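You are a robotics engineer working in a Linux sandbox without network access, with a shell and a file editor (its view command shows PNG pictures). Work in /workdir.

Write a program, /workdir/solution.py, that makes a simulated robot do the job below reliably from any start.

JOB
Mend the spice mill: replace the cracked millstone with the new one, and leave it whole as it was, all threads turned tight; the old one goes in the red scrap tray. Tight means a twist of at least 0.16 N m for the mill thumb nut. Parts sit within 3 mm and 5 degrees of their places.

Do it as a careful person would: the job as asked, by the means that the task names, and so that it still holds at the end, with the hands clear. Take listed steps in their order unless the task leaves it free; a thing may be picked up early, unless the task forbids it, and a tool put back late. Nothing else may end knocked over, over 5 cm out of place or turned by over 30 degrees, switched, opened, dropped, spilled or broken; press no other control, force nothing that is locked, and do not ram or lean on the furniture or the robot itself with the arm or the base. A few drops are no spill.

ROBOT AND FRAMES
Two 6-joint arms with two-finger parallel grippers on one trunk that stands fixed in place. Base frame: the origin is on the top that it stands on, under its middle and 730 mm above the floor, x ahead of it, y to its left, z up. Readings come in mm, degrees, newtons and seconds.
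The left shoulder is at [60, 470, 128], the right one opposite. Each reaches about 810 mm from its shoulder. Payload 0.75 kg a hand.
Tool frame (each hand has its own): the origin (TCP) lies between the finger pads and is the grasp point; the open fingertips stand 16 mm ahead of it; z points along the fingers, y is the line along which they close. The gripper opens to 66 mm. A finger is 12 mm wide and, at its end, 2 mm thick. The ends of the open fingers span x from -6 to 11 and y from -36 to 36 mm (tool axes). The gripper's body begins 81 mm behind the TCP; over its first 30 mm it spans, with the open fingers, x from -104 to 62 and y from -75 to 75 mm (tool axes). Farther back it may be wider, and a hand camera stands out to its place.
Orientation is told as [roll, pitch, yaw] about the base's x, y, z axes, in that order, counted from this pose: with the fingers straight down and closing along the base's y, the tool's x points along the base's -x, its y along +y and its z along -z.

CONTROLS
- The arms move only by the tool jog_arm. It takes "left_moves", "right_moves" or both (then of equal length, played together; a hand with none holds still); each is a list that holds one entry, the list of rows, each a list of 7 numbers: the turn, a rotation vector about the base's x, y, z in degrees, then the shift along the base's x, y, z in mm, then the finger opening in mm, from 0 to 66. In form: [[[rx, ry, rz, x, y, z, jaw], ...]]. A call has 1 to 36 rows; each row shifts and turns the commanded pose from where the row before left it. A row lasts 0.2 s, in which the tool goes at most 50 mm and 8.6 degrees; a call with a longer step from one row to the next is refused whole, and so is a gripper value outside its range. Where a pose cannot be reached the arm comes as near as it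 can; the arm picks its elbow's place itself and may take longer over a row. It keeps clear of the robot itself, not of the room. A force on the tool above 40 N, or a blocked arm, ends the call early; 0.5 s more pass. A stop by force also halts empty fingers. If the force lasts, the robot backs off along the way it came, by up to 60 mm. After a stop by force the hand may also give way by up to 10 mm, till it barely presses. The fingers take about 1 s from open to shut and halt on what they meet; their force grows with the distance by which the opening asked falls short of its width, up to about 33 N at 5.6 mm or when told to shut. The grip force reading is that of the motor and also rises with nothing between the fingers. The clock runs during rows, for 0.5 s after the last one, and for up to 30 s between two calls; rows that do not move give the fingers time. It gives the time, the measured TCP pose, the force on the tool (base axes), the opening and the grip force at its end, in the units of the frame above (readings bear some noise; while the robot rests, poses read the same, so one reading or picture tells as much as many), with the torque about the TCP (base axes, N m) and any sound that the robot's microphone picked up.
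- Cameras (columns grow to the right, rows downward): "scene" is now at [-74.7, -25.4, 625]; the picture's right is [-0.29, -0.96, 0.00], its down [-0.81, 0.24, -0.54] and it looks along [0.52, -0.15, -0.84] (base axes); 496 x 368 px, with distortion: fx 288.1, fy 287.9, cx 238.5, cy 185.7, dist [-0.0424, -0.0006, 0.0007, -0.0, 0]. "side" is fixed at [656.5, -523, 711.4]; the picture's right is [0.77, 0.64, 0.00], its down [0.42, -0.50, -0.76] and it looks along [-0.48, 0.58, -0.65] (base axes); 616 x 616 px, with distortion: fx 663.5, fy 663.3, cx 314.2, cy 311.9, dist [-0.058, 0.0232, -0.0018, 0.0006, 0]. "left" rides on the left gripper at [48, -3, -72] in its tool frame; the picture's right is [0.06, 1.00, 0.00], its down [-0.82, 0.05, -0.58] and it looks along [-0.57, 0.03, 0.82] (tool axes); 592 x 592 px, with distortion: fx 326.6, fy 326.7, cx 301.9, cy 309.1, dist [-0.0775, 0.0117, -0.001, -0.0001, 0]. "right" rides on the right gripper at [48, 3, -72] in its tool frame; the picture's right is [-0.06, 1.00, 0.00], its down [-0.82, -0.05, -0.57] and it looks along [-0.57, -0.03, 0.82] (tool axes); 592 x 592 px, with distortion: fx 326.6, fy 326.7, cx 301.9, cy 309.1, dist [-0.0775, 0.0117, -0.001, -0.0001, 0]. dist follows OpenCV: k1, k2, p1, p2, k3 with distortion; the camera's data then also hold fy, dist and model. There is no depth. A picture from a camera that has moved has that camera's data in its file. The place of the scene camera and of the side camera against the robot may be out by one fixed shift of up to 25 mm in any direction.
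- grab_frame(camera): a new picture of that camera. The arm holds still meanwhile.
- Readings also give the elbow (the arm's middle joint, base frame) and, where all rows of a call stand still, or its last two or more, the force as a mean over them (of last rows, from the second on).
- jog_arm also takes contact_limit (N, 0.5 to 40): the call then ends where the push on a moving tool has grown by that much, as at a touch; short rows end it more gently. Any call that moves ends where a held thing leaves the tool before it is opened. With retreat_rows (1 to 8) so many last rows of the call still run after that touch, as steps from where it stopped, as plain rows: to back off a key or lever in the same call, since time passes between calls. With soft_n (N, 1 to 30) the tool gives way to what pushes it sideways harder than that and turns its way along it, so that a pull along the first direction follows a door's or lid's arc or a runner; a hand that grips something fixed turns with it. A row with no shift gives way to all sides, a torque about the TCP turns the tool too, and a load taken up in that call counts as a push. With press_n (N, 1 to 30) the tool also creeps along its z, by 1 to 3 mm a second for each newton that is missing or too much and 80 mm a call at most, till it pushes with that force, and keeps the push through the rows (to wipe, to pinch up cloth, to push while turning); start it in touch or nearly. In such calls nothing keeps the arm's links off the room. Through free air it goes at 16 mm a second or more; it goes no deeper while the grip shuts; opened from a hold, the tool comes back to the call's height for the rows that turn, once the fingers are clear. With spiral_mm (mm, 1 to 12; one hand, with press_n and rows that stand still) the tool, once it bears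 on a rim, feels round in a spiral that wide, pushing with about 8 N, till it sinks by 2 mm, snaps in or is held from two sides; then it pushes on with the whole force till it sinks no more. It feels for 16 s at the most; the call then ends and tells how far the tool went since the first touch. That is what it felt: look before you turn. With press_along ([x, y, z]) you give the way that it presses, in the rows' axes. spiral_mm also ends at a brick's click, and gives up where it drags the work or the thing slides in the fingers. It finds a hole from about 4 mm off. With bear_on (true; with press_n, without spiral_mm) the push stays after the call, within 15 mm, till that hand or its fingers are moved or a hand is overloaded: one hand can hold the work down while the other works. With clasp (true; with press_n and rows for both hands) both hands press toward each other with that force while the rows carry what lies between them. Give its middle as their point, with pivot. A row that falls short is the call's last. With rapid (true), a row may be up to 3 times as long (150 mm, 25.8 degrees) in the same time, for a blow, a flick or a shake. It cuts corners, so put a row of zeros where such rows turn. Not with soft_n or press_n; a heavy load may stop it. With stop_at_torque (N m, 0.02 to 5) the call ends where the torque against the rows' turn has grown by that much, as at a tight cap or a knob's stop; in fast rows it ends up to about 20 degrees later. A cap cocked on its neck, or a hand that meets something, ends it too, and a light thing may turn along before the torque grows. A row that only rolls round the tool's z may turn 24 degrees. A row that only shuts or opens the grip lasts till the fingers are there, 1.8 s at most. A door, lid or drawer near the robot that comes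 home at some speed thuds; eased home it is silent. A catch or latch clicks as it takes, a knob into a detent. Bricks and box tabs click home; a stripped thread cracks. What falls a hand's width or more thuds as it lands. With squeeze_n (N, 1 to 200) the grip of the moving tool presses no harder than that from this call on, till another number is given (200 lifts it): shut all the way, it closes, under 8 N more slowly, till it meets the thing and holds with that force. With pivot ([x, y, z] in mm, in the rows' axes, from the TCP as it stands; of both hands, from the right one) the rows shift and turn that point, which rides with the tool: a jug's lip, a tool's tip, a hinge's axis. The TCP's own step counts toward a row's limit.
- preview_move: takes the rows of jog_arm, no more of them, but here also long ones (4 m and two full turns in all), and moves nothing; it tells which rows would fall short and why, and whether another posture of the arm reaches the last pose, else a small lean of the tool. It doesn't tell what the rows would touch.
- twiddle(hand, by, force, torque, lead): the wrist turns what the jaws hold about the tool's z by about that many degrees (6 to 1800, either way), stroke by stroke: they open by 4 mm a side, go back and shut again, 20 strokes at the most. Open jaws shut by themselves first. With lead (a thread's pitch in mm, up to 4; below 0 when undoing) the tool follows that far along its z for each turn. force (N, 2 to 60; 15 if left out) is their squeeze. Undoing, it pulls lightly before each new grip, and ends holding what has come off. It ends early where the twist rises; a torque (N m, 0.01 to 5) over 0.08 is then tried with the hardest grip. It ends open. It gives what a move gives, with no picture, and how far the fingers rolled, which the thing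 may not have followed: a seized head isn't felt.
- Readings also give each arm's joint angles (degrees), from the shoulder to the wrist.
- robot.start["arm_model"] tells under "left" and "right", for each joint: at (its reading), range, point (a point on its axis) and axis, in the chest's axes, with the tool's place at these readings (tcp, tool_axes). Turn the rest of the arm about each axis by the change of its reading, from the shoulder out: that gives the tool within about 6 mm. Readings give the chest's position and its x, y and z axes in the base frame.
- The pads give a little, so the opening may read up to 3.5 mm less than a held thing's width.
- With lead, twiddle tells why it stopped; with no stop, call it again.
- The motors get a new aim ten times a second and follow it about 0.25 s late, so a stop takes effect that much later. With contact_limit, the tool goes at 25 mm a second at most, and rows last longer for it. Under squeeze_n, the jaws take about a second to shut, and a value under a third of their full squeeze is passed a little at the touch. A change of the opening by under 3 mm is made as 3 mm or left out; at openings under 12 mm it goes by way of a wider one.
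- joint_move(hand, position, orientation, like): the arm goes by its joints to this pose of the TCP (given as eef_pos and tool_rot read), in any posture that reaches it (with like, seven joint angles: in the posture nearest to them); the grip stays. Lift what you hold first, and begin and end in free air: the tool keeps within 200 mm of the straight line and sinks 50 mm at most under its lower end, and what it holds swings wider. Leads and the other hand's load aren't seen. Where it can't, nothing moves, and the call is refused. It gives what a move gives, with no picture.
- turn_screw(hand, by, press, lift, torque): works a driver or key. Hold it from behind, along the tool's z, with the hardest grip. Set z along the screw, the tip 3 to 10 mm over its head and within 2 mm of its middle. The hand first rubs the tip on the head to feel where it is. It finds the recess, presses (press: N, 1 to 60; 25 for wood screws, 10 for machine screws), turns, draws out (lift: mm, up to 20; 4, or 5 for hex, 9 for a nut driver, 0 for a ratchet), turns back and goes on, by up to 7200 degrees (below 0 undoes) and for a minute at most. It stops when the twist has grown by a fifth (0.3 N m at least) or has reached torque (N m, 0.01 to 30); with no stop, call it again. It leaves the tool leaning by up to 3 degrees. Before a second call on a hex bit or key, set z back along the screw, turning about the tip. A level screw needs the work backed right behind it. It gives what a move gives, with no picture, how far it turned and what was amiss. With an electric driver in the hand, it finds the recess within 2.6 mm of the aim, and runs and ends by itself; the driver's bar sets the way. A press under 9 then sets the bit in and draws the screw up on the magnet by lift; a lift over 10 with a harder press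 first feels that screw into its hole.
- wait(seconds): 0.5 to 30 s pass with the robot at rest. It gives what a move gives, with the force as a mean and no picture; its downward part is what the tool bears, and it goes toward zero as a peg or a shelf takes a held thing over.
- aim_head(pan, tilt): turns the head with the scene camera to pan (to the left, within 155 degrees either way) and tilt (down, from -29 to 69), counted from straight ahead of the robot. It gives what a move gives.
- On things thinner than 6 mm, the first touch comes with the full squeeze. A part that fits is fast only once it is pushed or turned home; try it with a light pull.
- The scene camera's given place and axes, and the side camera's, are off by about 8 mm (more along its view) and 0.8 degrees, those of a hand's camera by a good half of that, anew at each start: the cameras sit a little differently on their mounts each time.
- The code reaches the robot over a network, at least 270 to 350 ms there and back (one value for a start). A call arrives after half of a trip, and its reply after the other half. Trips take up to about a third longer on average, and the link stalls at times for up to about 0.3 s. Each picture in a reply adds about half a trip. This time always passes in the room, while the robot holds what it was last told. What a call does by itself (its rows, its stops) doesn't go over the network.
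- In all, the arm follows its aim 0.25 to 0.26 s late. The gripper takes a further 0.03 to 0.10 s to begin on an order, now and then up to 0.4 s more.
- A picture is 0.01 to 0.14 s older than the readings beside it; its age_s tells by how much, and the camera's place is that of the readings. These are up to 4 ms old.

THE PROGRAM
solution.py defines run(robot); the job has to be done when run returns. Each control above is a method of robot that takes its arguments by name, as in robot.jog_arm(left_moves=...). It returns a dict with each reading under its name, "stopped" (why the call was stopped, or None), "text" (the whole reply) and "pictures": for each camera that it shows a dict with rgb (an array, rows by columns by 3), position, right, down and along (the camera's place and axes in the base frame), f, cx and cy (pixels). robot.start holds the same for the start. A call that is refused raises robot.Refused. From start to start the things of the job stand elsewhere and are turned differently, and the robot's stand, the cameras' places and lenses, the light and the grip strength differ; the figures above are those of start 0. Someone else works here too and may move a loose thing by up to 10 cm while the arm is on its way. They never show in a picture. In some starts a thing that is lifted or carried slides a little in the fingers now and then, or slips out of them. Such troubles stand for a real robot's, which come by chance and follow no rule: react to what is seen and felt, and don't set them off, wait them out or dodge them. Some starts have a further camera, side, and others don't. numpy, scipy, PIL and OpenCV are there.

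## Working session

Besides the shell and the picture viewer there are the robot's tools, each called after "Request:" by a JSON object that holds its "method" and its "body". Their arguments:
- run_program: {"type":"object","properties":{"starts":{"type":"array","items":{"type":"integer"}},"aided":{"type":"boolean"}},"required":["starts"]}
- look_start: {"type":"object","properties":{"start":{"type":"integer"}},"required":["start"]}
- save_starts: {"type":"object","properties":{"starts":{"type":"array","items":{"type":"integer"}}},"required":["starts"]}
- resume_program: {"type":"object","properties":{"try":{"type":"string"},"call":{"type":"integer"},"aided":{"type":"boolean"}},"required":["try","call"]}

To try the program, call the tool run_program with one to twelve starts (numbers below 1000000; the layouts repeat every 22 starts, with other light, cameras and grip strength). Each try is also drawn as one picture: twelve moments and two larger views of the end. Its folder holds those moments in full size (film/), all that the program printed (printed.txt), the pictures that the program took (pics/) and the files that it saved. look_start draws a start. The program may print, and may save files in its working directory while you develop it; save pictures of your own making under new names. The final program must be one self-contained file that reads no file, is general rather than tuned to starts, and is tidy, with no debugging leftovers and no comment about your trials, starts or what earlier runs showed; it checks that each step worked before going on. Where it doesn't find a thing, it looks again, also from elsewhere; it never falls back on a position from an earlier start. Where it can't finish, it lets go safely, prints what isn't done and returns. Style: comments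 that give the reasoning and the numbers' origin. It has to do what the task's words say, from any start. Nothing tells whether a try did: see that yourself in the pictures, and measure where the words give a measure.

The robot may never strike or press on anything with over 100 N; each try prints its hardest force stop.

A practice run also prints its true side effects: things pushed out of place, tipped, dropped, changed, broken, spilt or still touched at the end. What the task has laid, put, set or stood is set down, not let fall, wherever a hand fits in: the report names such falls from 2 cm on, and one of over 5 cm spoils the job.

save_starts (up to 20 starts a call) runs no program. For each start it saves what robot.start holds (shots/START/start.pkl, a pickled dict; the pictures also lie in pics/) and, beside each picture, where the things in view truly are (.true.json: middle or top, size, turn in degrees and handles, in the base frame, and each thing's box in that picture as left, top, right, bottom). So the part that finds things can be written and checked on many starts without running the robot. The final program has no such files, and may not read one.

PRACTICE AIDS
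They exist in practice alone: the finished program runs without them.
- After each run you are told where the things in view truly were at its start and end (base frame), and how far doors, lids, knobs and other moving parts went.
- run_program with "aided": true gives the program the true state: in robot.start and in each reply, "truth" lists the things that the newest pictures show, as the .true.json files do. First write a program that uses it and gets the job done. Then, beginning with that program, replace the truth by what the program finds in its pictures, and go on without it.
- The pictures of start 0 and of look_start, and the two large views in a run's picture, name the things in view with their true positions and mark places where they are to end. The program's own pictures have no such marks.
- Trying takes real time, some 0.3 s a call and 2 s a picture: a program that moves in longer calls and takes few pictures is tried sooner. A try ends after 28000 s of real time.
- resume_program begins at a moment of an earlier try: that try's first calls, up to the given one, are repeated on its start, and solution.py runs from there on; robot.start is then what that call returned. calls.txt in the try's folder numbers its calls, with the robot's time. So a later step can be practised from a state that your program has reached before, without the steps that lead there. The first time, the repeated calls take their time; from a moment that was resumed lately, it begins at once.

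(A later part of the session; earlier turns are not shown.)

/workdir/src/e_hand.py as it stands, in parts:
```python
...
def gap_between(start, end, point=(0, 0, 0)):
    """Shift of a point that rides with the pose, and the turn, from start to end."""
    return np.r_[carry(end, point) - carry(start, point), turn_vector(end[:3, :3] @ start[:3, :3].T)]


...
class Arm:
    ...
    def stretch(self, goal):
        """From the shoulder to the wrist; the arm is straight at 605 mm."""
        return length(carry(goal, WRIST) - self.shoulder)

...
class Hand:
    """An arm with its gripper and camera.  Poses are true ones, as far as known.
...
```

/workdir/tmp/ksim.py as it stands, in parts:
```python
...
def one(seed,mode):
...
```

```bash
cd /workdir/tmp; cat > t9.py <<'E'
import sys; sys.argv=['x','plain','73','-v']
import ksim; from ksim import *
st=Hand.step
def step(h,goal,point=(0,0,0),gain=.5,reverse=False):
    st(h,goal,point,gain,reverse); print(gap_between(goal,h.at,point),h.joints,h.aim-h.joints,h.course,h.arm.stretch(goal))
    if ksim.S.n>27: raise SystemExit
Hand.step=step
one(int(__import__('os').environ['SEED']),'plain')
E
SEED=73 python3 t9.py | cut -c1-200; SEED=50 python3 t9.py | cut -c1-200
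```

```text
mill [375.14 -92.69] 40.53910918599331 stone [ 117.87 -130.54] tray [502.28  98.38] leaf [146.93 250.85] 22.58347660040101
[4 8] USE right
[12 32]  state [  0.     0.     0.     0.     0.     0.     0.     0.     0.     0.     0.     0.   375.14 -92.69  40.54]
[17 43]  spot right [ 280. -205.    0.] 58.0 1311.7
[17 43] TAKE OFF mill thumb nut 0
[ 0.15  0.14 -0.03 -0.01 -0.   -0.  ] [ 50.25  27.5   56.26   0.02  96.21 150.03] [-0.02  0.37 -2.75  0.08  2.35 -0.04] [-1.  1.  1.  1. -1. -1.] 559.6810661253293
[ 0.16  0.17 -0.05 -0.   -0.   -0.  ] [ 50.14  27.66  56.96   0.02  95.35 149.93] [-0.02  0.32 -2.68  0.08  2.33 -0.04] [-1.  1.  1.  1. -1. -1.] 558.2368350166704
[ 0.15  0.17 -0.03 -0.   -0.   -0.  ] [ 50.1   27.69  57.48   0.02  94.79 149.89] [-0.02  0.29 -2.63  0.08  2.31 -0.05] [-1.  1.  1.  1. -1. -1.] 557.1626252250772
[ 0.18  0.22  0.   -0.1   0.08 -0.  ] [ 50.1   27.74  58.26   0.03  94.1  149.89] [-0.02  0.25 -2.55  0.08  2.27 -0.05] [-1.  1.  1.  1. -1. -1.] 555.047782580653
[ 0.21  0.25  0.02 -0.19  0.16 -0.  ] [ 50.1   27.78  59.04   0.03  93.38 149.89] [-0.02  0.2  -2.47  0.08  2.24 -0.05] [-1.  1.  1.  1. -1. -1.] 552.9614732942069
[-0.34 -0.4   7.81  0.6  -0.5  -0.  ] [ 50.1   26.68  60.23   0.03  92.28 149.89] [-0.02  0.19 -2.44  0.08  2.22 -0.05] [-1. -1.  1.  1. -1. -1.] 550.9040215388701
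Trouble: the fingers have met something
[27 61] TROUBLE the fingers have met something
[-0.1  -0.11 -0.01 -0.   -0.    0.  ] [ 50.1   26.87  57.55   0.03  94.76 149.89] [-0.02  0.33 -2.68  0.08  2.32 -0.05] [-1.  1. -1.  1.  1. -1.] 557.3347301842767
mill [188.25  -2.98] -62.59305423159322 stone [ 81.81 233.22] tray [  73.58 -215.72] leaf [501.07 -75.26] -87.54759456773613
[4 8] USE left
[13 34]  state [  0.     0.     0.     0.     0.     0.     0.     0.     0.     0.     0.     0.   188.25  -2.98  27.41]
[18 46]  spot left [245. 150.   0.] 58.9 1149.6
[18 46] TAKE OFF mill thumb nut 0
[ 0.03 -0.18 -0.13 -0.    0.01 -0.  ] [-74.74  27.06  56.93   0.01  95.97 150.14] [-0.04  0.47 -3.07  0.11  2.61 -0.07] [-1.  1.  1.  1. -1. -1.] 558.4875101842715
[ 0.05 -0.23 -0.09 -0.    0.   -0.  ] [-74.84  27.24  57.59   0.02  95.13 150.04] [-0.04  0.42 -2.99  0.11  2.59 -0.07] [-1.  1.  1.  1. -1. -1.] 557.0344652648722
[ 0.06 -0.23 -0.05 -0.    0.   -0.  ] [-74.88  27.27  58.1    0.02  94.59 150.  ] [-0.04  0.38 -2.94  0.11  2.57 -0.07] [-1.  1.  1.  1. -1. -1.] 555.9552107749921
[ 0.08 -0.3  -0.01  0.12  0.03 -0.  ] [-74.88  27.32  58.87   0.02  93.89 150.  ] [-0.04  0.33 -2.85  0.11  2.53 -0.07] [-1.  1.  1.  1. -1. -1.] 553.8333200412069
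[ 0.09 -0.34  0.02  0.23  0.06 -0.  ] [-74.88  27.37  59.64   0.02  93.18 150.  ] [-0.04  0.28 -2.77  0.11  2.5  -0.07] [-1.  1.  1.  1. -1. -1.] 551.739971714816
[-0.13  0.49  7.79 -0.75 -0.2  -0.  ] [-74.88  26.27  60.82   0.02  92.09 150.  ] [-0.04  0.27 -2.74  0.11  2.48 -0.07] [-1. -1.  1.  1. -1. -1.] 549.6754918930494
```

```bash
cd /workdir; wc -l src/*.py; cat src/e_hand.py
```

```text
   101 src/a_geom.py
   185 src/b_shape.py
    83 src/c_parts.py
   194 src/d_view.py
   351 src/e_hand.py
    76 src/f_scene.py
   535 src/g_job.py
   188 src/h_astray.py
   432 src/i_job.py
  2145 total


# --------------------------------------------------------------------------
# Arms.  The joints truly stand some degrees off their readings, so each hand
# learns these offsets, and its camera's seat, from its own pictures.
# --------------------------------------------------------------------------

BERTH = 155.0          # from the axis of the robot's post: the gripper's body stands out by 108 mm
WRIST = (0, 0, -200)   # in the tool frame


def gap_between(start, end, point=(0, 0, 0)):
    """Shift of a point that rides with the pose, and the turn, from start to end."""
    return np.r_[carry(end, point) - carry(start, point), turn_vector(end[:3, :3] @ start[:3, :3].T)]


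def eased(rows):
    """Shares of a move that starts and ends softly and at its fastest would take so many rows."""
    count = int(1.6 * rows) + 1
    return (1 - np.cos(np.pi * np.arange(1, count + 1) / count)) / 2


def post_at(height):
    """Where the post's axis is at this height."""
    return POST_AXIS[:, 2] * height / POST_AXIS[2, 2]


class Arm:
    """One arm's kinematics, from the robot's own model."""

    MOVING = [0, 1, 3, 4, 5, 6]   # waist, shoulder, elbow, forearm, wrist, roll

    def __init__(self, start, side):
        model = start['arm_model'][side]
        chest = pose(start['chest position'], squared(np.transpose(start['chest axes'])))
        zero, points, axes = (np.array(model[key], float)[self.MOVING] for key in ('at', 'point', 'axis'))
        # The left arm is the right one's mirror image; here both count their turns alike.
        self.sense = np.where([1, 0, 0, 1, 0, 1], np.sign(axes[0, 2]), 1)
        self.zero, self.range = zero * self.sense, np.array(model['range'], float)[self.MOVING]
        self.points = carry(chest, points)
        self.axes = axes @ chest[:3, :3].T * (self.sense / length(axes))[:, None]
        self.tool = chest @ pose(model['tcp'], squared(np.transpose(model['tool_axes'])))
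        self.shoulder = self.points[1]

    def forward(self, joints, point=(0, 0, 0)):
        """The tool's pose, and how a point of the tool moves with each joint."""
        at, points, axes = np.eye(4), [], []
        for place, axis, angle in zip(self.points, self.axes, joints - self.zero):
            points.append(carry(at, place))
            axes.append(at[:3, :3] @ axis)
            rotation = turn(axis * angle)
            at = at @ pose(place - rotation @ place, rotation)
        at = at @ self.tool
        return at, np.vstack([np.radians(np.cross(axes, carry(at, point) - points)).T, np.transpose(axes)])

    def solve(self, goal, joints):
        for _ in range(25):
            at, slopes = self.forward(joints)
            step = np.linalg.solve(slopes.T @ slopes + 1e-4 * np.eye(6), slopes.T @ gap_between(at, goal))
            joints = joints + step / max(1.0, abs(step).max() / 25)
            if abs(step).max() < 1e-3:
                break
        return joints

    def posture(self, goal):
        """The elbow-up posture for a pose with the fingers more or less down."""
        waist = bearing(carry(goal, WRIST) - self.shoulder)
        joints = self.solve(goal, np.array([waist, 15, 70, 0, 95, wrap(waist - bearing(-goal[:3, 0]))]))
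        return np.r_[joints[:5], wrap(joints[5])]

    def stretch(self, goal):
        """From the shoulder to the wrist; the arm is straight at 605 mm."""
        return length(carry(goal, WRIST) - self.shoulder)

    def reaches(self, goal):
        """Whether a pose leaves each joint 10 degrees from its stops, the wrist bent, and the robot's body clear."""
        joints, gripper = self.posture(goal), carry(goal, GRIPPER)
        return (self.stretch(goal) < 588 and abs(gap_between(self.forward(joints)[0], goal)).max() < 0.5
                and POST.gaps(gripper).min() > 0 and FOOT.gaps(gripper - self.shoulder * [1, 1, 0]).min() > 3
                and joints[4] > 15 and (abs(joints - self.range.mean(1)) < np.ptp(self.range, axis=1) / 2 - 10).all())

    def above(self, goal, height):
        """The pose raised, and changed as far as that needs: drawn in at the end of the
        arm's reach, and with the fingers tipped outwards where the wrist nears its stop."""
        at, outwards = raised(goal, height), bearing(goal[:3, 3] - self.shoulder)
        for _ in range(20 if height else 0):
            if self.stretch(at) > max(580, self.stretch(goal)):
                at = pose(-10 * heading(outwards)) @ at
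            elif self.posture(at)[4] > 120:
                at = nudged(at, np.r_[0, 0, 0, -4 * heading(outwards + 90)], at[:3, 3])
        return at

    def stance(self, place, point, lean=0.0, roll=0.0):
        """The pose that brings a point of the tool to a place, with the fingers
        down but leaning away from the shoulder, and the last joint at 'roll'."""
        outwards = bearing(place - self.shoulder)
        rotation = turn(-lean * heading(outwards + 90)) @ turn((outwards - roll) * UP) @ FINGERS_DOWN
        return pose(place - rotation @ point, rotation)

    def lean_for(self, places, point):
        """The least lean that keeps the elbow bent, and the wrist off its stop at 126 degrees, at all these places."""
        for lean in range(0, 45, 5):
            goals = [self.stance(place, point, lean) for place in places]
            if all(self.stretch(goal) < 575 and self.posture(goal)[4] < 116 for goal in goals):
                return lean
        return 45


class Hand:
    """An arm with its gripper and camera.  Poses are true ones, as far as known.

    A Kalman filter holds six joint offsets, the camera's shift and turn on its
    mount, and the mill's x, y and yaw, the one landmark that every look shares."""

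    # Twice the spread that the task states: degrees for the joints, then mm and degrees.
    DOUBT = np.array([1.0, 1.2, 1.2, 2.5, 3.0, 2.5, 6, 6, 6, 0.5, 0.5, 0.5, 40, 40, 20])
    # A joint that reverses stands still for about 1.4 times this much of its command.
    SLACK = np.array([0.2, 0.9, 0.6, 0, 0.5, 0])

    def __init__(self, robot, side):
        self.robot, self.side, self.arm = robot, side, Arm(robot.start, side)
        self.state, self.spread = np.zeros(15), np.diag(self.DOUBT ** 2)
        self.joints = self.arm.zero
        self.note(robot.start)
        self.aim = self.seen_from = self.joints
        self.mount = inverse(self.arm.forward(self.joints)[0]) @ View(robot.start['pictures'][side]).at
        self.goal = self.at            # where the last move was to end
        self.haven = self.at           # where the last one through free air did end
        self.jaw = OPEN                # the opening asked for
        self.load = None               # the part that is held
        self.grip = None               # its pose in the tool frame
        self.handle = None             # its point between the pads
        self.held_width = None         # the opening with which it is held
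        self.trained = False           # whether the offsets have been learnt
        self.scene_shift = np.zeros(3) # from the scene camera's places to this hand's
        self.course = np.zeros(6)      # the way each joint last ran
        self.adrift = True             # whether the command is only roughly known

    def note(self, reply):
        self.reply = reply
        rotation = Rotation.from_euler('xyz', reply[self.side + '_tool_rot'], degrees=True).as_matrix()
        self.joints = self.arm.solve(pose(reply[self.side + '_eef_pos'], rotation @ FINGERS_DOWN),
                                     np.array(reply[self.side + '_joint angles'])[Arm.MOVING] * self.arm.sense)
        self.width = reply[self.side + '_width']
        self.force = np.array(reply[self.side + '_wrist_force'])
        self.twist = float(np.dot(reply[self.side + '_wrist_torque'], (rotation @ FINGERS_DOWN)[:, 2]))
        return reply

    def tool_for(self, state):
        return self.arm.forward(self.joints + state[:6])[0]

    def camera_for(self, state):
        return self.tool_for(state) @ nudged(self.mount, state[6:12], self.mount[:3, 3])

    @staticmethod
    def mill_for(state):
        return upright([*state[12:14], 0], state[14])

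    @property
    def at(self):
        return self.tool_for(self.state)

    @property
    def mill(self):
        return self.mill_for(self.state)

    def expect_mill(self, at):
        """Forget where the mill stood and start again from this guess."""
        self.state[12:] = *at[:2, 3], yaw_of(at)
        self.spread[12:, :] = self.spread[:, 12:] = 0
        self.spread[12:, 12:] = np.diag(self.DOUBT[12:] ** 2)

    def loosen(self, by):
        """The mill may have been nudged by about this many mm and half as many degrees."""
        self.spread[12:, 12:] += np.diag(np.square([by, by, by / 2]))

    def look(self):
        view = View(self.robot.grab_frame(camera=self.side)['pictures'][self.side])
        # The joints creep on a little after a move; the picture's pose is the newer reading.
        self.joints = self.arm.solve(view.at @ inverse(self.mount), self.joints)
        view.at = self.camera_for(self.state)
        view.blinds = [(Fingers(self.width + (2 if self.load else 0)), self.at)]
        return view

    def learn(self, view, shape, fit, expected, floor):
        """Update the filter with a fit whose pose should be expected(state).
        'floor' is the error of the fit that its spread does not show."""
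        # The offsets change with posture: about 0.1 degree for each 10 of travel.
        travel = min(length((self.joints - self.seen_from)[:5]), 30)
        self.spread[:6, :6] += np.eye(6) * (0.02 + 0.006 * travel) ** 2
        self.seen_from = self.joints
        seen, middle = inverse(view.at) @ fit.at, shape.height / 2 * UP

        def misfit(state):
            return gap_between(self.camera_for(state) @ seen, expected(state), middle)

        state = self.state
        for _ in range(3):
            miss = misfit(state)
            slopes = np.column_stack([(misfit(state + 0.01 * step) - miss) / 0.01 for step in np.eye(15)])
            gain = self.spread @ slopes.T @ np.linalg.inv(
                slopes @ self.spread @ slopes.T + fit.spread + np.diag(np.square(floor)))
            state = self.state - gain @ (miss + slopes @ (self.state - state))
        self.state, self.spread = state, (np.eye(15) - gain @ slopes) @ self.spread
        camera = self.camera_for(state)
        view.blinds = [(blind, camera @ inverse(view.at) @ at) for blind, at in view.blinds]
        view.at, fit.at = camera, camera @ seen

    def reset_aim(self):
        """Rows only tell steps; a move by joints gives the command a known value."""
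        joints, self.adrift = self.joints, False
        try:
            self.note(self.robot.joint_move(hand=self.side, position=self.reply[self.side + '_eef_pos'],
                                            orientation=self.reply[self.side + '_tool_rot'],
                                            like=self.reply[self.side + '_joint angles']))
            self.aim = joints
        except self.robot.Refused:
            self.adrift = True   # close to the robot's body it finds no way; the estimate has to do

    def play(self, aims, **options):
        """Command these postures, one a row, with the present opening."""
        poses, lag = [self.arm.forward(self.aim)[0]], self.aim - self.joints
        for aim in aims:
            step = aim - self.aim
            self.course = np.where(abs(step) > 0.03, np.sign(step), self.course)
            # A row may go 50 mm and 8.6 degrees, or 24 degrees if it only rolls.
            gap = gap_between(poses[-1], self.arm.forward(aim)[0])
            count = int(max(length(gap[:3]) / 47, length(gap[3:]) / (8.2 if step[:5].any() else 23))) + 1
            poses += [self.arm.forward(self.aim + step * (k + 1) / count)[0] for k in range(count)]
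            self.aim = aim
        rows = [[*np.roll(gap_between(a, b), 3).tolist(), float(self.jaw)] for a, b in zip(poses, poses[1:])]
        for first in range(0, len(rows), 36):
            self.note(self.robot.jog_arm(**{self.side + '_moves': [rows[first:first + 36]]}, **options))
            if self.reply['stopped']:
                self.aim = self.joints   # a stop sets the command to the measured pose
                raise Trouble(self.reply['stopped'])
            if self.load and self.width < self.held_width - 2.5:
                raise Trouble(f'the {self.load.name} has slipped')
            if 'out of reach' in self.reply['text']:
                # The robot has changed the command to one that it can reach.
                self.aim, self.adrift = self.joints + lag, True
                raise OutOfReach('the arm does not reach there')

    def sag(self, at):
        """The hand hangs 11 mm below its command at a reach of 470 mm, and that
        grows with the square of the reach."""
        return length((at[:3, 3] - self.arm.shoulder)[:2]) ** 2 / 20000

    def go(self, goal, pace=35.0):
        """A move through free air, eased at both ends, of at most 'pace' mm a row.
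        Where the robot bends the way to keep clear of itself, the move goes on from there."""
        self.goal = goal
        for _ in range(3):
            if self.adrift:
                self.reset_aim()
            with contextlib.suppress(OutOfReach):
                self.play(self.way_to(raised(goal, self.sag(goal)), pace))
                self.haven = goal
                return
            dbg(' SHORT', gap_between(self.at, goal))
        if length((self.at - goal)[:3, 3]) > 30:
            raise OutOfReach('the arm does not reach there')
        self.reset_aim()

    def way_to(self, goal, pace):
        """Postures along a straight line, which bends where it would pass close to the post or the shoulder."""
        first, last = self.aim + self.state[:6], self.arm.posture(goal)
        start = self.arm.forward(first)[0]
        sweep = max(length(gap_between(start, goal)[3:]), abs(last[5] - last[0] - first[5] + first[0]))
        ends, aims = np.array([start[:3, 3], goal[:3, 3]]), []
        for share in eased(max(length(ends[1] - ends[0]) / pace, sweep / 7.5)):
            place = ends[0] + share * (ends[1] - ends[0])
            for middle, berth in ((post_at(place[2] + 100), BERTH), (self.arm.shoulder, 230)):
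                away = (place - middle) * [1, 1, 0]
                place = place + away * max(0, min(berth, *length((ends - middle)[:, :2])) / length(away) - 1)
            # The turn is blended by joints, so that the roll never passes its stop.
            joints = first + share * (last - first)
            aims.append(self.arm.solve(pose(place, self.arm.forward(joints)[0][:3, :3]), joints) - self.state[:6])
        return aims

    def roll(self, angle, pace=22.0, **options):
        """Turn the last joint alone; above zero is clockwise as seen from above."""
        self.play([self.aim + [0, 0, 0, 0, 0, share * angle] for share in eased(abs(angle) / pace)], **options)

    def step(self, goal, point=(0, 0, 0), gain=0.5, reverse=False):
        """One fine step, which also makes up a share of the last one's error.  The
        joints stick and slip by about 0.6 mm, so a gain near 1 would set them swinging.
        Turning a heavy joint back upsets the hand by a millimetre or two, so it keeps
        on the way it last ran unless the move itself leads back or it is far off."""
        at, slopes = self.arm.forward(self.joints + self.state[:6], point)
        onward = gap_between(self.goal, goal, point)
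        lacking, leading = (np.linalg.solve(slopes, gap) * self.course for gap in (gap_between(at, goal, point), onward))
        turning = lacking < -self.SLACK * np.where(reverse | (leading < -0.02), 0.4, 1.2)
        bound = np.where(turning, -self.course, self.course) * self.SLACK
        wanted = onward + gain * gap_between(at, self.goal, point)
        weights = 1 / np.array([0.25, 0.25, 0.5, 0.3, 0.3, 0.3])
        change = lsq_linear(slopes * weights[:, None], wanted * weights,
                            (np.where(bound > 0, 0, -8), np.where(bound < 0, 0, 8))).x
        rows, self.goal = int(length(slopes[:3] @ change) / 4) + 1, goal
        self.play([self.aim + bound * turning + change * (row + 1) / rows for row in range(rows)])

    def descend(self, goal, point, along=UP):
        """Bring the open fingers down in fine steps.  They may touch just short of
        the goal, and leaning ones, which are less well placed, a little sooner."""
        height, free = gap_between(goal, self.goal, point)[:3] @ along, min(self.force[2], 3)
        for left in (*np.linspace(height, 5, int(max(height - 1, 5) / 5.5) + 1)[1:], 2.5, 0):
            self.step(pose(left * along) @ goal, point)
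            behind = gap_between(self.goal, self.at, point)[2]
            if behind > 7 or (behind > 0.3 and self.force[2] > free + 8):
                self.shove([[0, 0, 1.5 + behind, 0, 0, 0]])
                if left + behind > 5 + 8 * length(along[:2]):
                    raise Trouble('the fingers have met something')
                return

    def rise(self, height, point=(0, 0, 0)):
        """Straight up: short steps while the joints reverse, then longer ones.  Their
        slack lets the hand lag by 8 mm; the heaviest part pulls with 8 N, the mill with 15."""
        start, risen = self.at, 0.0
        self.goal = start
        for stride in (3, 3, 4, 5, 7, *[11] * int(height / 10)):
            if risen < height:
                risen = min(height, risen + stride)
                self.step(raised(start, risen), point, reverse=True)
                dbg(' rise', risen, gap_between(self.goal, self.at, point), fz(self))
                if self.goal[2, 3] - self.at[2, 3] > (5 if self.force[2] < -13 else 18):
                    raise Trouble('the hand is held back')

    def shove(self, changes, point=(0, 0, 0)):
        """Move the command alone, by each of these changes from where it is now."""
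        command, aims = self.arm.forward(self.aim + self.state[:6])[0], [self.aim + self.state[:6]]
        for change in np.array(changes, float):
            aims.append(self.arm.solve(nudged(command, change, carry(command, point)), aims[-1]))
        self.play(np.array(aims[1:]) - self.state[:6])

    @property
    def hang(self):
        """How far the hand is below its command."""
        return self.arm.forward(self.aim)[0][2, 3] - self.arm.forward(self.joints)[0][2, 3]

    def aside(self, goal, share):
        """The pose drawn back towards the shoulder and round the waist."""
        outwards = bearing(goal[:3, 3] - self.arm.shoulder)
        return pose(share * (0.8 * heading(outwards + 90) - heading(outwards))) @ goal

    def gets_to(self, goal):
        """Whether the arm reaches a pose, and also the start of the way down to it."""
        return self.arm.reaches(goal) and self.arm.reaches(self.aside(raised(goal, 70), 14))

    def set_jaw(self, opening, **options):
        self.jaw = float(np.clip(opening, 0, OPEN))
        self.play([self.aim], **options)
```

```bash
cd /workdir; cat src/i_job.py
```

```text
# --------------------------------------------------------------------------
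# The job.
# --------------------------------------------------------------------------

PITCH = 1.25           # of the spindle's thread
THREAD_START = 160.6   # the height of the nut's underside at which it comes free: six turns up
PATIENCE = 3600.0      # seconds after which trouble ends the job; without any it takes about 1400
TIGHT = 0.25           # N m above the free twist: half as much again as asked, a little less than as found


class Job(Recovery):

    def __init__(self, robot):
        super().__init__(robot)
        self.left = []   # the steps that are still to do

    # ---- Taking the mill apart ----

    def note_crank(self):
        """The way the crank points tells that of the six-sided keys under it as well."""
        self.use(self.nearest())
        for roll in (0, 65, -65):
            view = self.overlook(roll, 160)
            if self.see_mill(view, 3, [self.crank]) and self.see_on_mill(view, self.crank, range(0, 360, 10)):
                self.crank_yaw = yaw_of(self.crank.on_mill)
                for part in (self.old_stone, self.sleeve):
                    part.on_mill = upright(part.seat * UP, self.crank_yaw)
                return
        raise Trouble('the crank is not in view')

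    def take(self, part, *places):
        """Get a part into the hand from wherever it is, in a way that suits these places."""
        hand = self.hand
        if hand.load is part:
            return
        if part not in self.fitted:
            self.find_on_table(part)
            lean = self.lean(part, part.at[:3, 3], *places)
            side = self.handy(part, lean, 20)
            if side is None:
                part.lost = part.awkward = True
                raise Trouble(f'the {part.name} lies awkwardly')
            self.pick_up(part, lambda at: self.grasp(part, at, lean, side), self.hover(part))
            return
        dbg('TAKE OFF', part.name, self.lean(part, *places))
        if part is self.nut:
            self.undo_nut()
        else:
            self.grasp_on_mill(part, self.lean(part, *places), self.sides(part)[0])
        self.fitted.remove(part)
        hand.loosen(1.5)
        hand.rise(SPINDLE_TOP + 8 - (hand.at @ hand.grip)[2, 3], hand.grip[:3, 3])
        self.see_load()

    def set_aside(self, part):
        if part.hand:
            return
        # The nut and the crank need fingers that point straight down, which only the nearer arm can do.
        free = part in self.fitted and part not in (self.nut, self.crank) and not self.hand.load
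        hand, place = self.free_spot(part, self.hands if free else [self.hand])
        self.use(hand)
        place = part.shape.laid(place + self.shift, 0, bearing(place - hand.arm.shoulder))[:3, 3]
        self.take(part, place)
        self.bring(raised(self.held_as(place), 16))
        self.set_down(place)

    def see_tray(self, view, within):
        fit = view.find(TRAY, self.tray, (within, within, 5, 2, 2, 10), within, (0, -15, 15, -30, 30), tries=5)
        dbg(' tray', fit.at[:3, 3], gap_between(self.tray, fit.at), fit.support, fit.count, tru('red scrap tray'))
        # A held stone leaves some 30 of the tray's 200 edge points in sight.
        if fit.support > 0.7 and fit.count > 15:
            self.tray = flat(fit.at)
        return fit.support > 0.7 or fit.count <= 15

    def find_tray(self):
        """Look at the tray from above; if it has been moved, search wider and from other sides."""
        if not self.hand.load:
            self.hand.jaw = OPEN
        for within, roll in ((30, 0), (120, 0), (120, 70), (120, -70)):
            view, before = self.look_at(self.tray[:3, 3] + 15 * UP, 160, roll), self.tray
            if self.see_tray(self.see_load() if self.hand.load else view, within) and self.tray is not before:
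                return
        raise Trouble('the tray is not in view')

    def place_in_tray(self):
        """The tray's middle, or at the end of the arm's reach its near end.
        The stone has 34 mm to spare each way along the tray and 24 mm across."""
        back = carry(inverse(self.tray), self.hand.arm.shoulder * [1, 1, 0])
        return carry(self.tray, np.clip(back * max(0, 1 - 680 / length(back)), (-22, -12, 0), (22, 12, 0)))

    def scrap(self, part):
        self.use(self.nearest(self.tray[:3, 3]))
        self.find_tray()
        aim = self.place_in_tray()
        self.take(part, aim)
        self.bring(raised(self.held_as(aim), 50))
        if not self.see_tray(self.see_load(), 10) or length(self.place_in_tray() - aim) > 12:
            raise Trouble('the tray has moved')
        self.see_tray(self.set_down(aim, TRAY_FLOOR), 20)
        dbg(' IN TRAY', (inverse(self.tray) @ part.at)[:3, 3], tilt_of(part.at))
        if (abs((inverse(self.tray) @ part.at)[:2, 3]) > (40, 30)).any() or tilt_of(part.at) > 8:
            raise Trouble(f'the {part.name} does not lie flat in the tray')

    # ---- Putting it together ----

    def carrier(self, part):
        """The loose part into or onto which this one has to fit."""
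        return {self.sleeve: self.new_stone, self.hopper: self.hood, self.crank: self.sleeve}.get(part)

    def seat_for(self, part):
        """The held part's pose over its seat, at the height zero."""
        mill, yaw, place, carrier = self.hand.mill, self.crank_yaw, np.zeros(3), self.carrier(part)
        if carrier and part.period:
            yaw += wrap(yaw_of(carrier.on_mill) - yaw, 60)
        if part in (self.hopper, self.crank):
            place = carry(carrier.on_mill, carrier.shape.height * UP) * [1, 1, 0]
        return self.held_as(carry(mill, place), yaw + yaw_of(mill), part.period, -ROLL * (part is self.nut))

    def wiggle(self, part, sizes):
        """Pressing lightly, feel about for the way in; True once the part sinks.  The arm
        is so soft that the part starts to slide only once the circle is some mm wide."""
        hand = self.hand
        mouth, start = hand.grip[:3, 3], (hand.at @ hand.grip)[2, 3]
        angles = np.arange(1, 17) * np.pi / 4
        for size in sizes:
            sway = np.sin(angles / 2) * (min(2 * size, 8) if part.period else 0)
            radius = np.r_[0.5, np.ones(13), 0.5, 0] * size
            hand.shove(np.column_stack([radius * np.cos(angles), radius * np.sin(angles), np.zeros((16, 3)), sway]), mouth)
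            dbg(' wiggle', size, gap_between(hand.goal, hand.at, mouth), fz(hand), (hand.at @ hand.grip)[2, 3] - start)
            if (hand.at @ hand.grip)[2, 3] < start - 0.9:
                return True
        return False

    def insert(self, part, at):
        """Lower the held part onto the mill; True if it has reached its seat.  The brittle
        hopper sits loosely, so it is only brought level with its seat and not pressed onto it."""
        hand, brittle = self.hand, part is self.hopper
        seat, guided = THREAD_START if part is self.nut else part.seat, part.tight[0] - 5
        for _ in range(8):
            if not self.lower(at, (*part.tight, seat), seat + (1 if brittle else -7), guided) and not brittle:
                raise Trouble(f'the {part.name} did not touch down')
            self.see_mill(self.see_load(), 2)
            now = inverse(hand.mill) @ hand.at @ hand.grip
            dbg(' held up at', now[:3, 3], np.degrees(now[:2, 2]), 'to seat', gap_between(self.seat_for(part), hand.at @ hand.grip), tru(part.name))
            if now[2, 3] < seat + (1.3 if part is self.nut else 5.5 if brittle else 3):
                part.on_mill = now
                return True
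            if not self.wiggle(part, (1.5, 3) if now[2, 3] < guided or brittle else (1.5, 3, 4.5, 6)):
                return False
            hand.goal, at = hand.at, flat(hand.at @ hand.grip)
        return False

    def put_on(self, part):
        dbg('PUT ON', part.name)
        hand = self.hand
        hover = max(SPINDLE_TOP + 5, part.tight[0] + 13)
        if part.shape in (STONE, HOOD):
            # These hide most of the mill, so it is first looked at from 85 mm round the waist.
            at = raised(self.seat_for(part), CLEAR + 8)
            swing = np.degrees(85 / length((at[:3, 3] - hand.arm.shoulder)[:2]))
            self.travel(nudged(at, np.r_[0, 0, 0, swing * UP], hand.arm.shoulder) @ inverse(hand.grip))
            self.seek_mill(self.see_load(), 3)
        for attempt in range(8):
            self.bring(raised(self.seat_for(part), hover))
            view = self.see_load()
            self.seek_mill(view, 2)
            if part in (self.hopper, self.crank):
                self.see_on_mill(view, self.carrier(part))
            # A large correction turns joints back, which upsets the hand; then it comes in anew.
            at = self.seat_for(part)
            change = gap_between(hand.goal, raised(at, hover) @ inverse(hand.grip), WRIST)
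            dbg(' change', change)
            if length(change[:2]) > 5 + 2 * attempt:
                continue
            # From the third try on, the aim goes round the measured place.
            if self.insert(part, pose(0.22 * (attempt > 1) * attempt * heading(137 * attempt)) @ at):
                return
            hand.rise(hover + 3 - (hand.at @ hand.grip)[2, 3], hand.grip[:3, 3])
        raise Trouble(f'the {part.name} does not go on')

    def seated(self, part):
        """Whether the part was last seen in its place.  The loose crank droops by 6 degrees."""
        off, tilt = part.on_mill[:3, 3] - part.seat * UP, tilt_of(part.on_mill)
        swing = wrap(yaw_of(part.on_mill) - self.crank_yaw)
        dbg(' SEATED?', part.name, part in self.fitted, off, tilt, wrap(swing, part.period or 1))
        return (part in self.fitted and abs(off[2]) < 2.5 and length(off[:2]) < 3.5
                and (tilt < 9 and abs(swing) < 5 if part is self.crank else tilt < 4))

    def refit(self, part):
        self.use(self.nearest() if part is self.crank else part.hand or self.nearest(part.at[:3, 3]))
        hand = self.hand
        if self.seated(part):
            return
        self.take(part)
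        self.put_on(part)
        if part is not self.hopper:
            self.ease_off()
        for _ in range(2 if part.period else 0):
            # Back to the way it pointed at first; the nut will drag it 2 degrees clockwise.
            lacking = wrap(self.crank_yaw + 1.5 - yaw_of(inverse(hand.mill) @ hand.at @ hand.grip), part.period)
            if abs(lacking) > 1.2:
                hand.shove([[0, 0, 0, 0, 0, lacking]], hand.grip[:3, 3])
        part.on_mill = upright(part.seat * UP, yaw_of(inverse(hand.mill) @ hand.at @ hand.grip))
        self.fitted.append(part)
        self.let_go()
        hand.loosen(1.5)
        self.overlook()
        self.check_on_mill(part)
        if not self.seated(part):
            raise Trouble(f'the {part.name} does not sit in its place')

    # ---- The nut ----

    def regrip(self, roll, squeeze, height):
        """Open, wind the last joint to 'roll', come back onto the axis, and close again."""
        hand, nut = self.hand, self.nut
        self.open()
        hand.roll(roll - hand.aim[5])
        nut.on_mill = pose(height * UP)
        self.check_on_mill(nut)
        goal = hand.goal = hand.arm.stance(carry(hand.mill, (height + nut.hold) * UP), self.pad(nut), 0, roll)
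        dbg(' regrip', gap_between(goal, hand.at, PAD), nut.on_mill[:3, 3], height)
        for tolerance in (1.1, 1.1, 1.3, 1.8, 2.2, 2.6):
            if length(gap_between(hand.at, goal, PAD)[:3] * [1, 1, 0.5]) > tolerance:
                hand.step(goal, PAD, reverse=True)
                dbg('  centre', gap_between(goal, hand.at, PAD))
        self.close(nut, hand.mill @ nut.on_mill, squeeze)

    def undo_nut(self):
        """Ends with the nut free in the hand.  The last stroke spans the thread's end,
        so that the fingers never open round a nut that merely lies on the spindle."""
        hand, nut = self.hand, self.nut
        self.grasp_on_mill(nut, 0, -150)
        height = nut.on_mill[2, 3] if nut.on_mill[2, 3] > nut.seat + 1.5 else nut.seat
        hand.roll(-40, pace=4)   # it is tight over the first 30 degrees
        dbg(' break', hand.twist, hand.width, fz(hand), tru(nut.name))
        hand.roll(-250)
        height += PITCH * 290 / 360
        for _ in range(14):
            if height > THREAD_START + 0.2:
                before, free = hand.at[2, 3], hand.force[2]
                hand.rise(6, PAD)
                dbg(' pull', hand.at[2, 3] - before, hand.force[2] - free, fz(hand))
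                if hand.force[2] > -9:
                    return
                hand.shove([[0, 0, -6, 0, 0, 0]])
            sweep = ROLL if height > THREAD_START - 1 else 145
            # A light grip lets the nut climb, and does not drag the mill about.
            self.regrip(sweep, 15, min(height, THREAD_START))
            if nut.on_mill[2, 3] < height - 2:
                height = nut.on_mill[2, 3]
            hand.roll(-2 * sweep)
            height += PITCH * 2 * sweep / 360
            dbg(' stroke', hand.twist, fz(hand), tru(nut.name))
        raise Trouble('the nut does not come off')

    def start_nut(self):
        """Ends with the nut in the hand and on the thread; gives its height."""
        hand, nut = self.hand, self.nut
        if nut in self.fitted and nut.on_mill[2, 3] < THREAD_START - 1:
            self.grasp_on_mill(nut, 0, 150)
            return nut.on_mill[2, 3] - 0.7
        self.take(nut)
        self.put_on(nut)
        hand.roll(ROLL - hand.aim[5], pace=12)
        self.see_mill(self.see_load(), 2)
        now = inverse(hand.mill) @ hand.at @ hand.grip
        dbg(' started', hand.twist, fz(hand), now[:3, 3], tilt_of(now), tru(nut.name))
        if now[2, 3] > THREAD_START + 0.4 or tilt_of(now) > 5:
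            # A cocked nut would fall when let go.  It is turned back, set down and taken squarely anew.
            hand.roll(-2 * ROLL)
            nut.lost = nut.awkward = True
            raise Trouble('the nut has not taken the thread')
        self.fitted.append(nut)
        height = THREAD_START - PITCH * 2 * ROLL / 360
        self.regrip(-150, 15, height)
        return height

    def do_up_nut(self):
        self.use(self.nearest())
        hand, nut = self.hand, self.nut
        height = self.start_nut()
        # Whole strokes down to a turn above the seat.  The count of turns is the
        # finer measure; the pictures tell whether the nut has followed them.
        for stroke in range(12):
            left = (height - nut.seat) / PITCH * 360 - 360
            if left < 60:
                break
            hand.shove([[0, 0, -1, 0, 0, 0]])
            hand.roll(min(300, left))
            height -= PITCH * min(300, left) / 360
            dbg(' stroke', stroke, hand.twist, fz(hand), (hand.at @ hand.grip)[2, 3], tru(nut.name))
            self.regrip(-150, 15, height)
            height = max(height, nut.on_mill[2, 3] - 1.2)
        else:
            raise Trouble('the nut does not take the thread')
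        hand.set_jaw(0, squeeze_n=200)
        self.tighten()
        hand.roll(-2)
        self.let_go()
        self.overlook()
        self.check_on_mill(nut)
        dbg(' NUT', nut.on_mill[:3, 3], tilt_of(nut.on_mill))
        if nut.on_mill[2, 3] > nut.seat + 2.5:
            raise Trouble('the nut is tight but not down')

    def tighten(self):
        """Turn on in small steps until the twist has grown by enough.  It grows by
        0.01 N m a degree, so a step of 18 degrees cannot overdo it."""
        hand, twists, strained = self.hand, [], 0
        for _ in range(90):
            # The roll joint's own friction reads as up to 0.07 N m.
            free = np.clip(np.median(twists[:5]), -0.03, 0.09) if twists else 0.0
            load = twists[-1] - free if twists else 0.0
            strained += load > 0.8 * TIGHT
            if load > TIGHT or strained > 6:
                return
            if hand.aim[5] > ROLL - 18:
                self.regrip(-150, 200, self.nut.seat)
            hand.roll(18 if load < 0.05 else 3, pace=6)
            twists.append(-hand.twist)
            dbg(' tighten', hand.joints[5], hand.aim[5] - hand.joints[5], hand.twist, hand.width, fz(hand), tru(self.nut.name))
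        raise Trouble('the nut does not come tight')

    # ---- From start to end ----

    def still_holds(self):
        """Whether the part is still in the fingers; the spindle between them reads under 11 mm."""
        try:
            return self.hand.width > 11 and bool(self.see_load())
        except Trouble:
            return False

    def get_clear(self):
        """After trouble: note a part that has slipped out, and bring the hand into free air."""
        hand = self.hand
        part = hand.load
        if part and part not in self.fitted and not self.still_holds():
            self.lose(part, hand.at @ hand.grip)
            hand.load = None
        if part in self.fitted:
            hand.load = None
        if hand.hang < hand.sag(hand.at) - 5:
            hand.shove([[0, 0, hand.sag(hand.at) - hand.hang - 2, 0, 0, 0]])
        try:
            if hand.load:
                at = hand.at @ hand.grip
                on_spindle = length((at - hand.mill)[:2, 3]) < 20
                hand.rise(max(15, (SPINDLE_TOP + 8 - at[2, 3]) * on_spindle), hand.grip[:3, 3])
            else:
                hand.set_jaw(OPEN)
                hand.rise(20, PAD)
        except OutOfReach:
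            hand.go(hand.haven, pace=15)

    def persist(self, step, *arguments):
        """Do a step; after trouble get clear, and try again from how things then stand."""
        for attempt in range(8):
            try:
                if attempt and self.hand:
                    self.get_clear()
                for part in self.parts:
                    if part.lost:
                        self.retrieve(part)
                return step(*arguments)
            except (Trouble, self.robot.Refused) as trouble:
                print(f'Trouble: {trouble}')
                dbg('TROUBLE', trouble)
                if attempt == 7 or max(hand.reply['clock'] for hand in self.hands) > PATIENCE:
                    raise

    def crank_stayed(self):
        """The nut drags the crank along a little as it comes tight.  A second look settles a doubt."""
        for roll in (0, 65, -65):
            view = self.overlook(roll, 160)
            if self.see_mill(view) and self.see_on_mill(view, self.crank) and self.seated(self.crank):
                return True
        return False

    def work(self, *steps):
        """Work off some steps: each a description, a method and what that takes."""
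        self.left = list(steps)
        while self.left:
            result = self.persist(*self.left[0][1:])
            del self.left[0]
        return result

    def mend(self):
        def taking_off(*parts):
            return [(f'take off the {part.name}', self.set_aside, part) for part in parts]

        def fitting(*parts):
            return [*((f'fit the {part.name}', self.refit, part) for part in parts),
                    ('turn the thumb nut tight', self.do_up_nut), ('check the crank', self.crank_stayed)]

        if self.work(('find the mill, the tray and the new millstone', self.find_things),
                     ('note the way the crank points', self.note_crank),
                     *taking_off(self.nut, self.crank, self.hopper, self.hood, self.sleeve),
                     ('put the cracked millstone in the scrap tray', self.scrap, self.old_stone),
                     *fitting(self.new_stone, self.sleeve, self.hood, self.hopper, self.crank)):
            return
        self.nut.hand = None
        if not self.work(*taking_off(self.nut), *fitting(self.crank)):
            self.left = [('set the crank as it was',)]

    def withdraw(self, hastily):
        """Take the hands away.  A part that is still held is first stood on the table."""
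        if hastily and self.hand:
            self.get_clear()
        if self.hand and self.hand.load:
            self.set_down_anyhow(self.free_spot(self.hand.load, [self.hand])[1] + self.shift)
        for hand in self.hands:
            self.rest(hand)


def run(robot):
    job = Job(robot)
    try:
        job.mend()
    except (Trouble, robot.Refused):
        print('Giving up.')
    for attempt in range(3):
        try:
            job.withdraw(hastily=bool(job.left or attempt))
            break
        except (Trouble, robot.Refused) as trouble:
            print(f'Trouble: {trouble}')
    else:
        job.left.append(('take the hands away',))
    print('Not done: ' + '; '.join(step[0] for step in job.left) if job.left else 'The mill is mended.')
```

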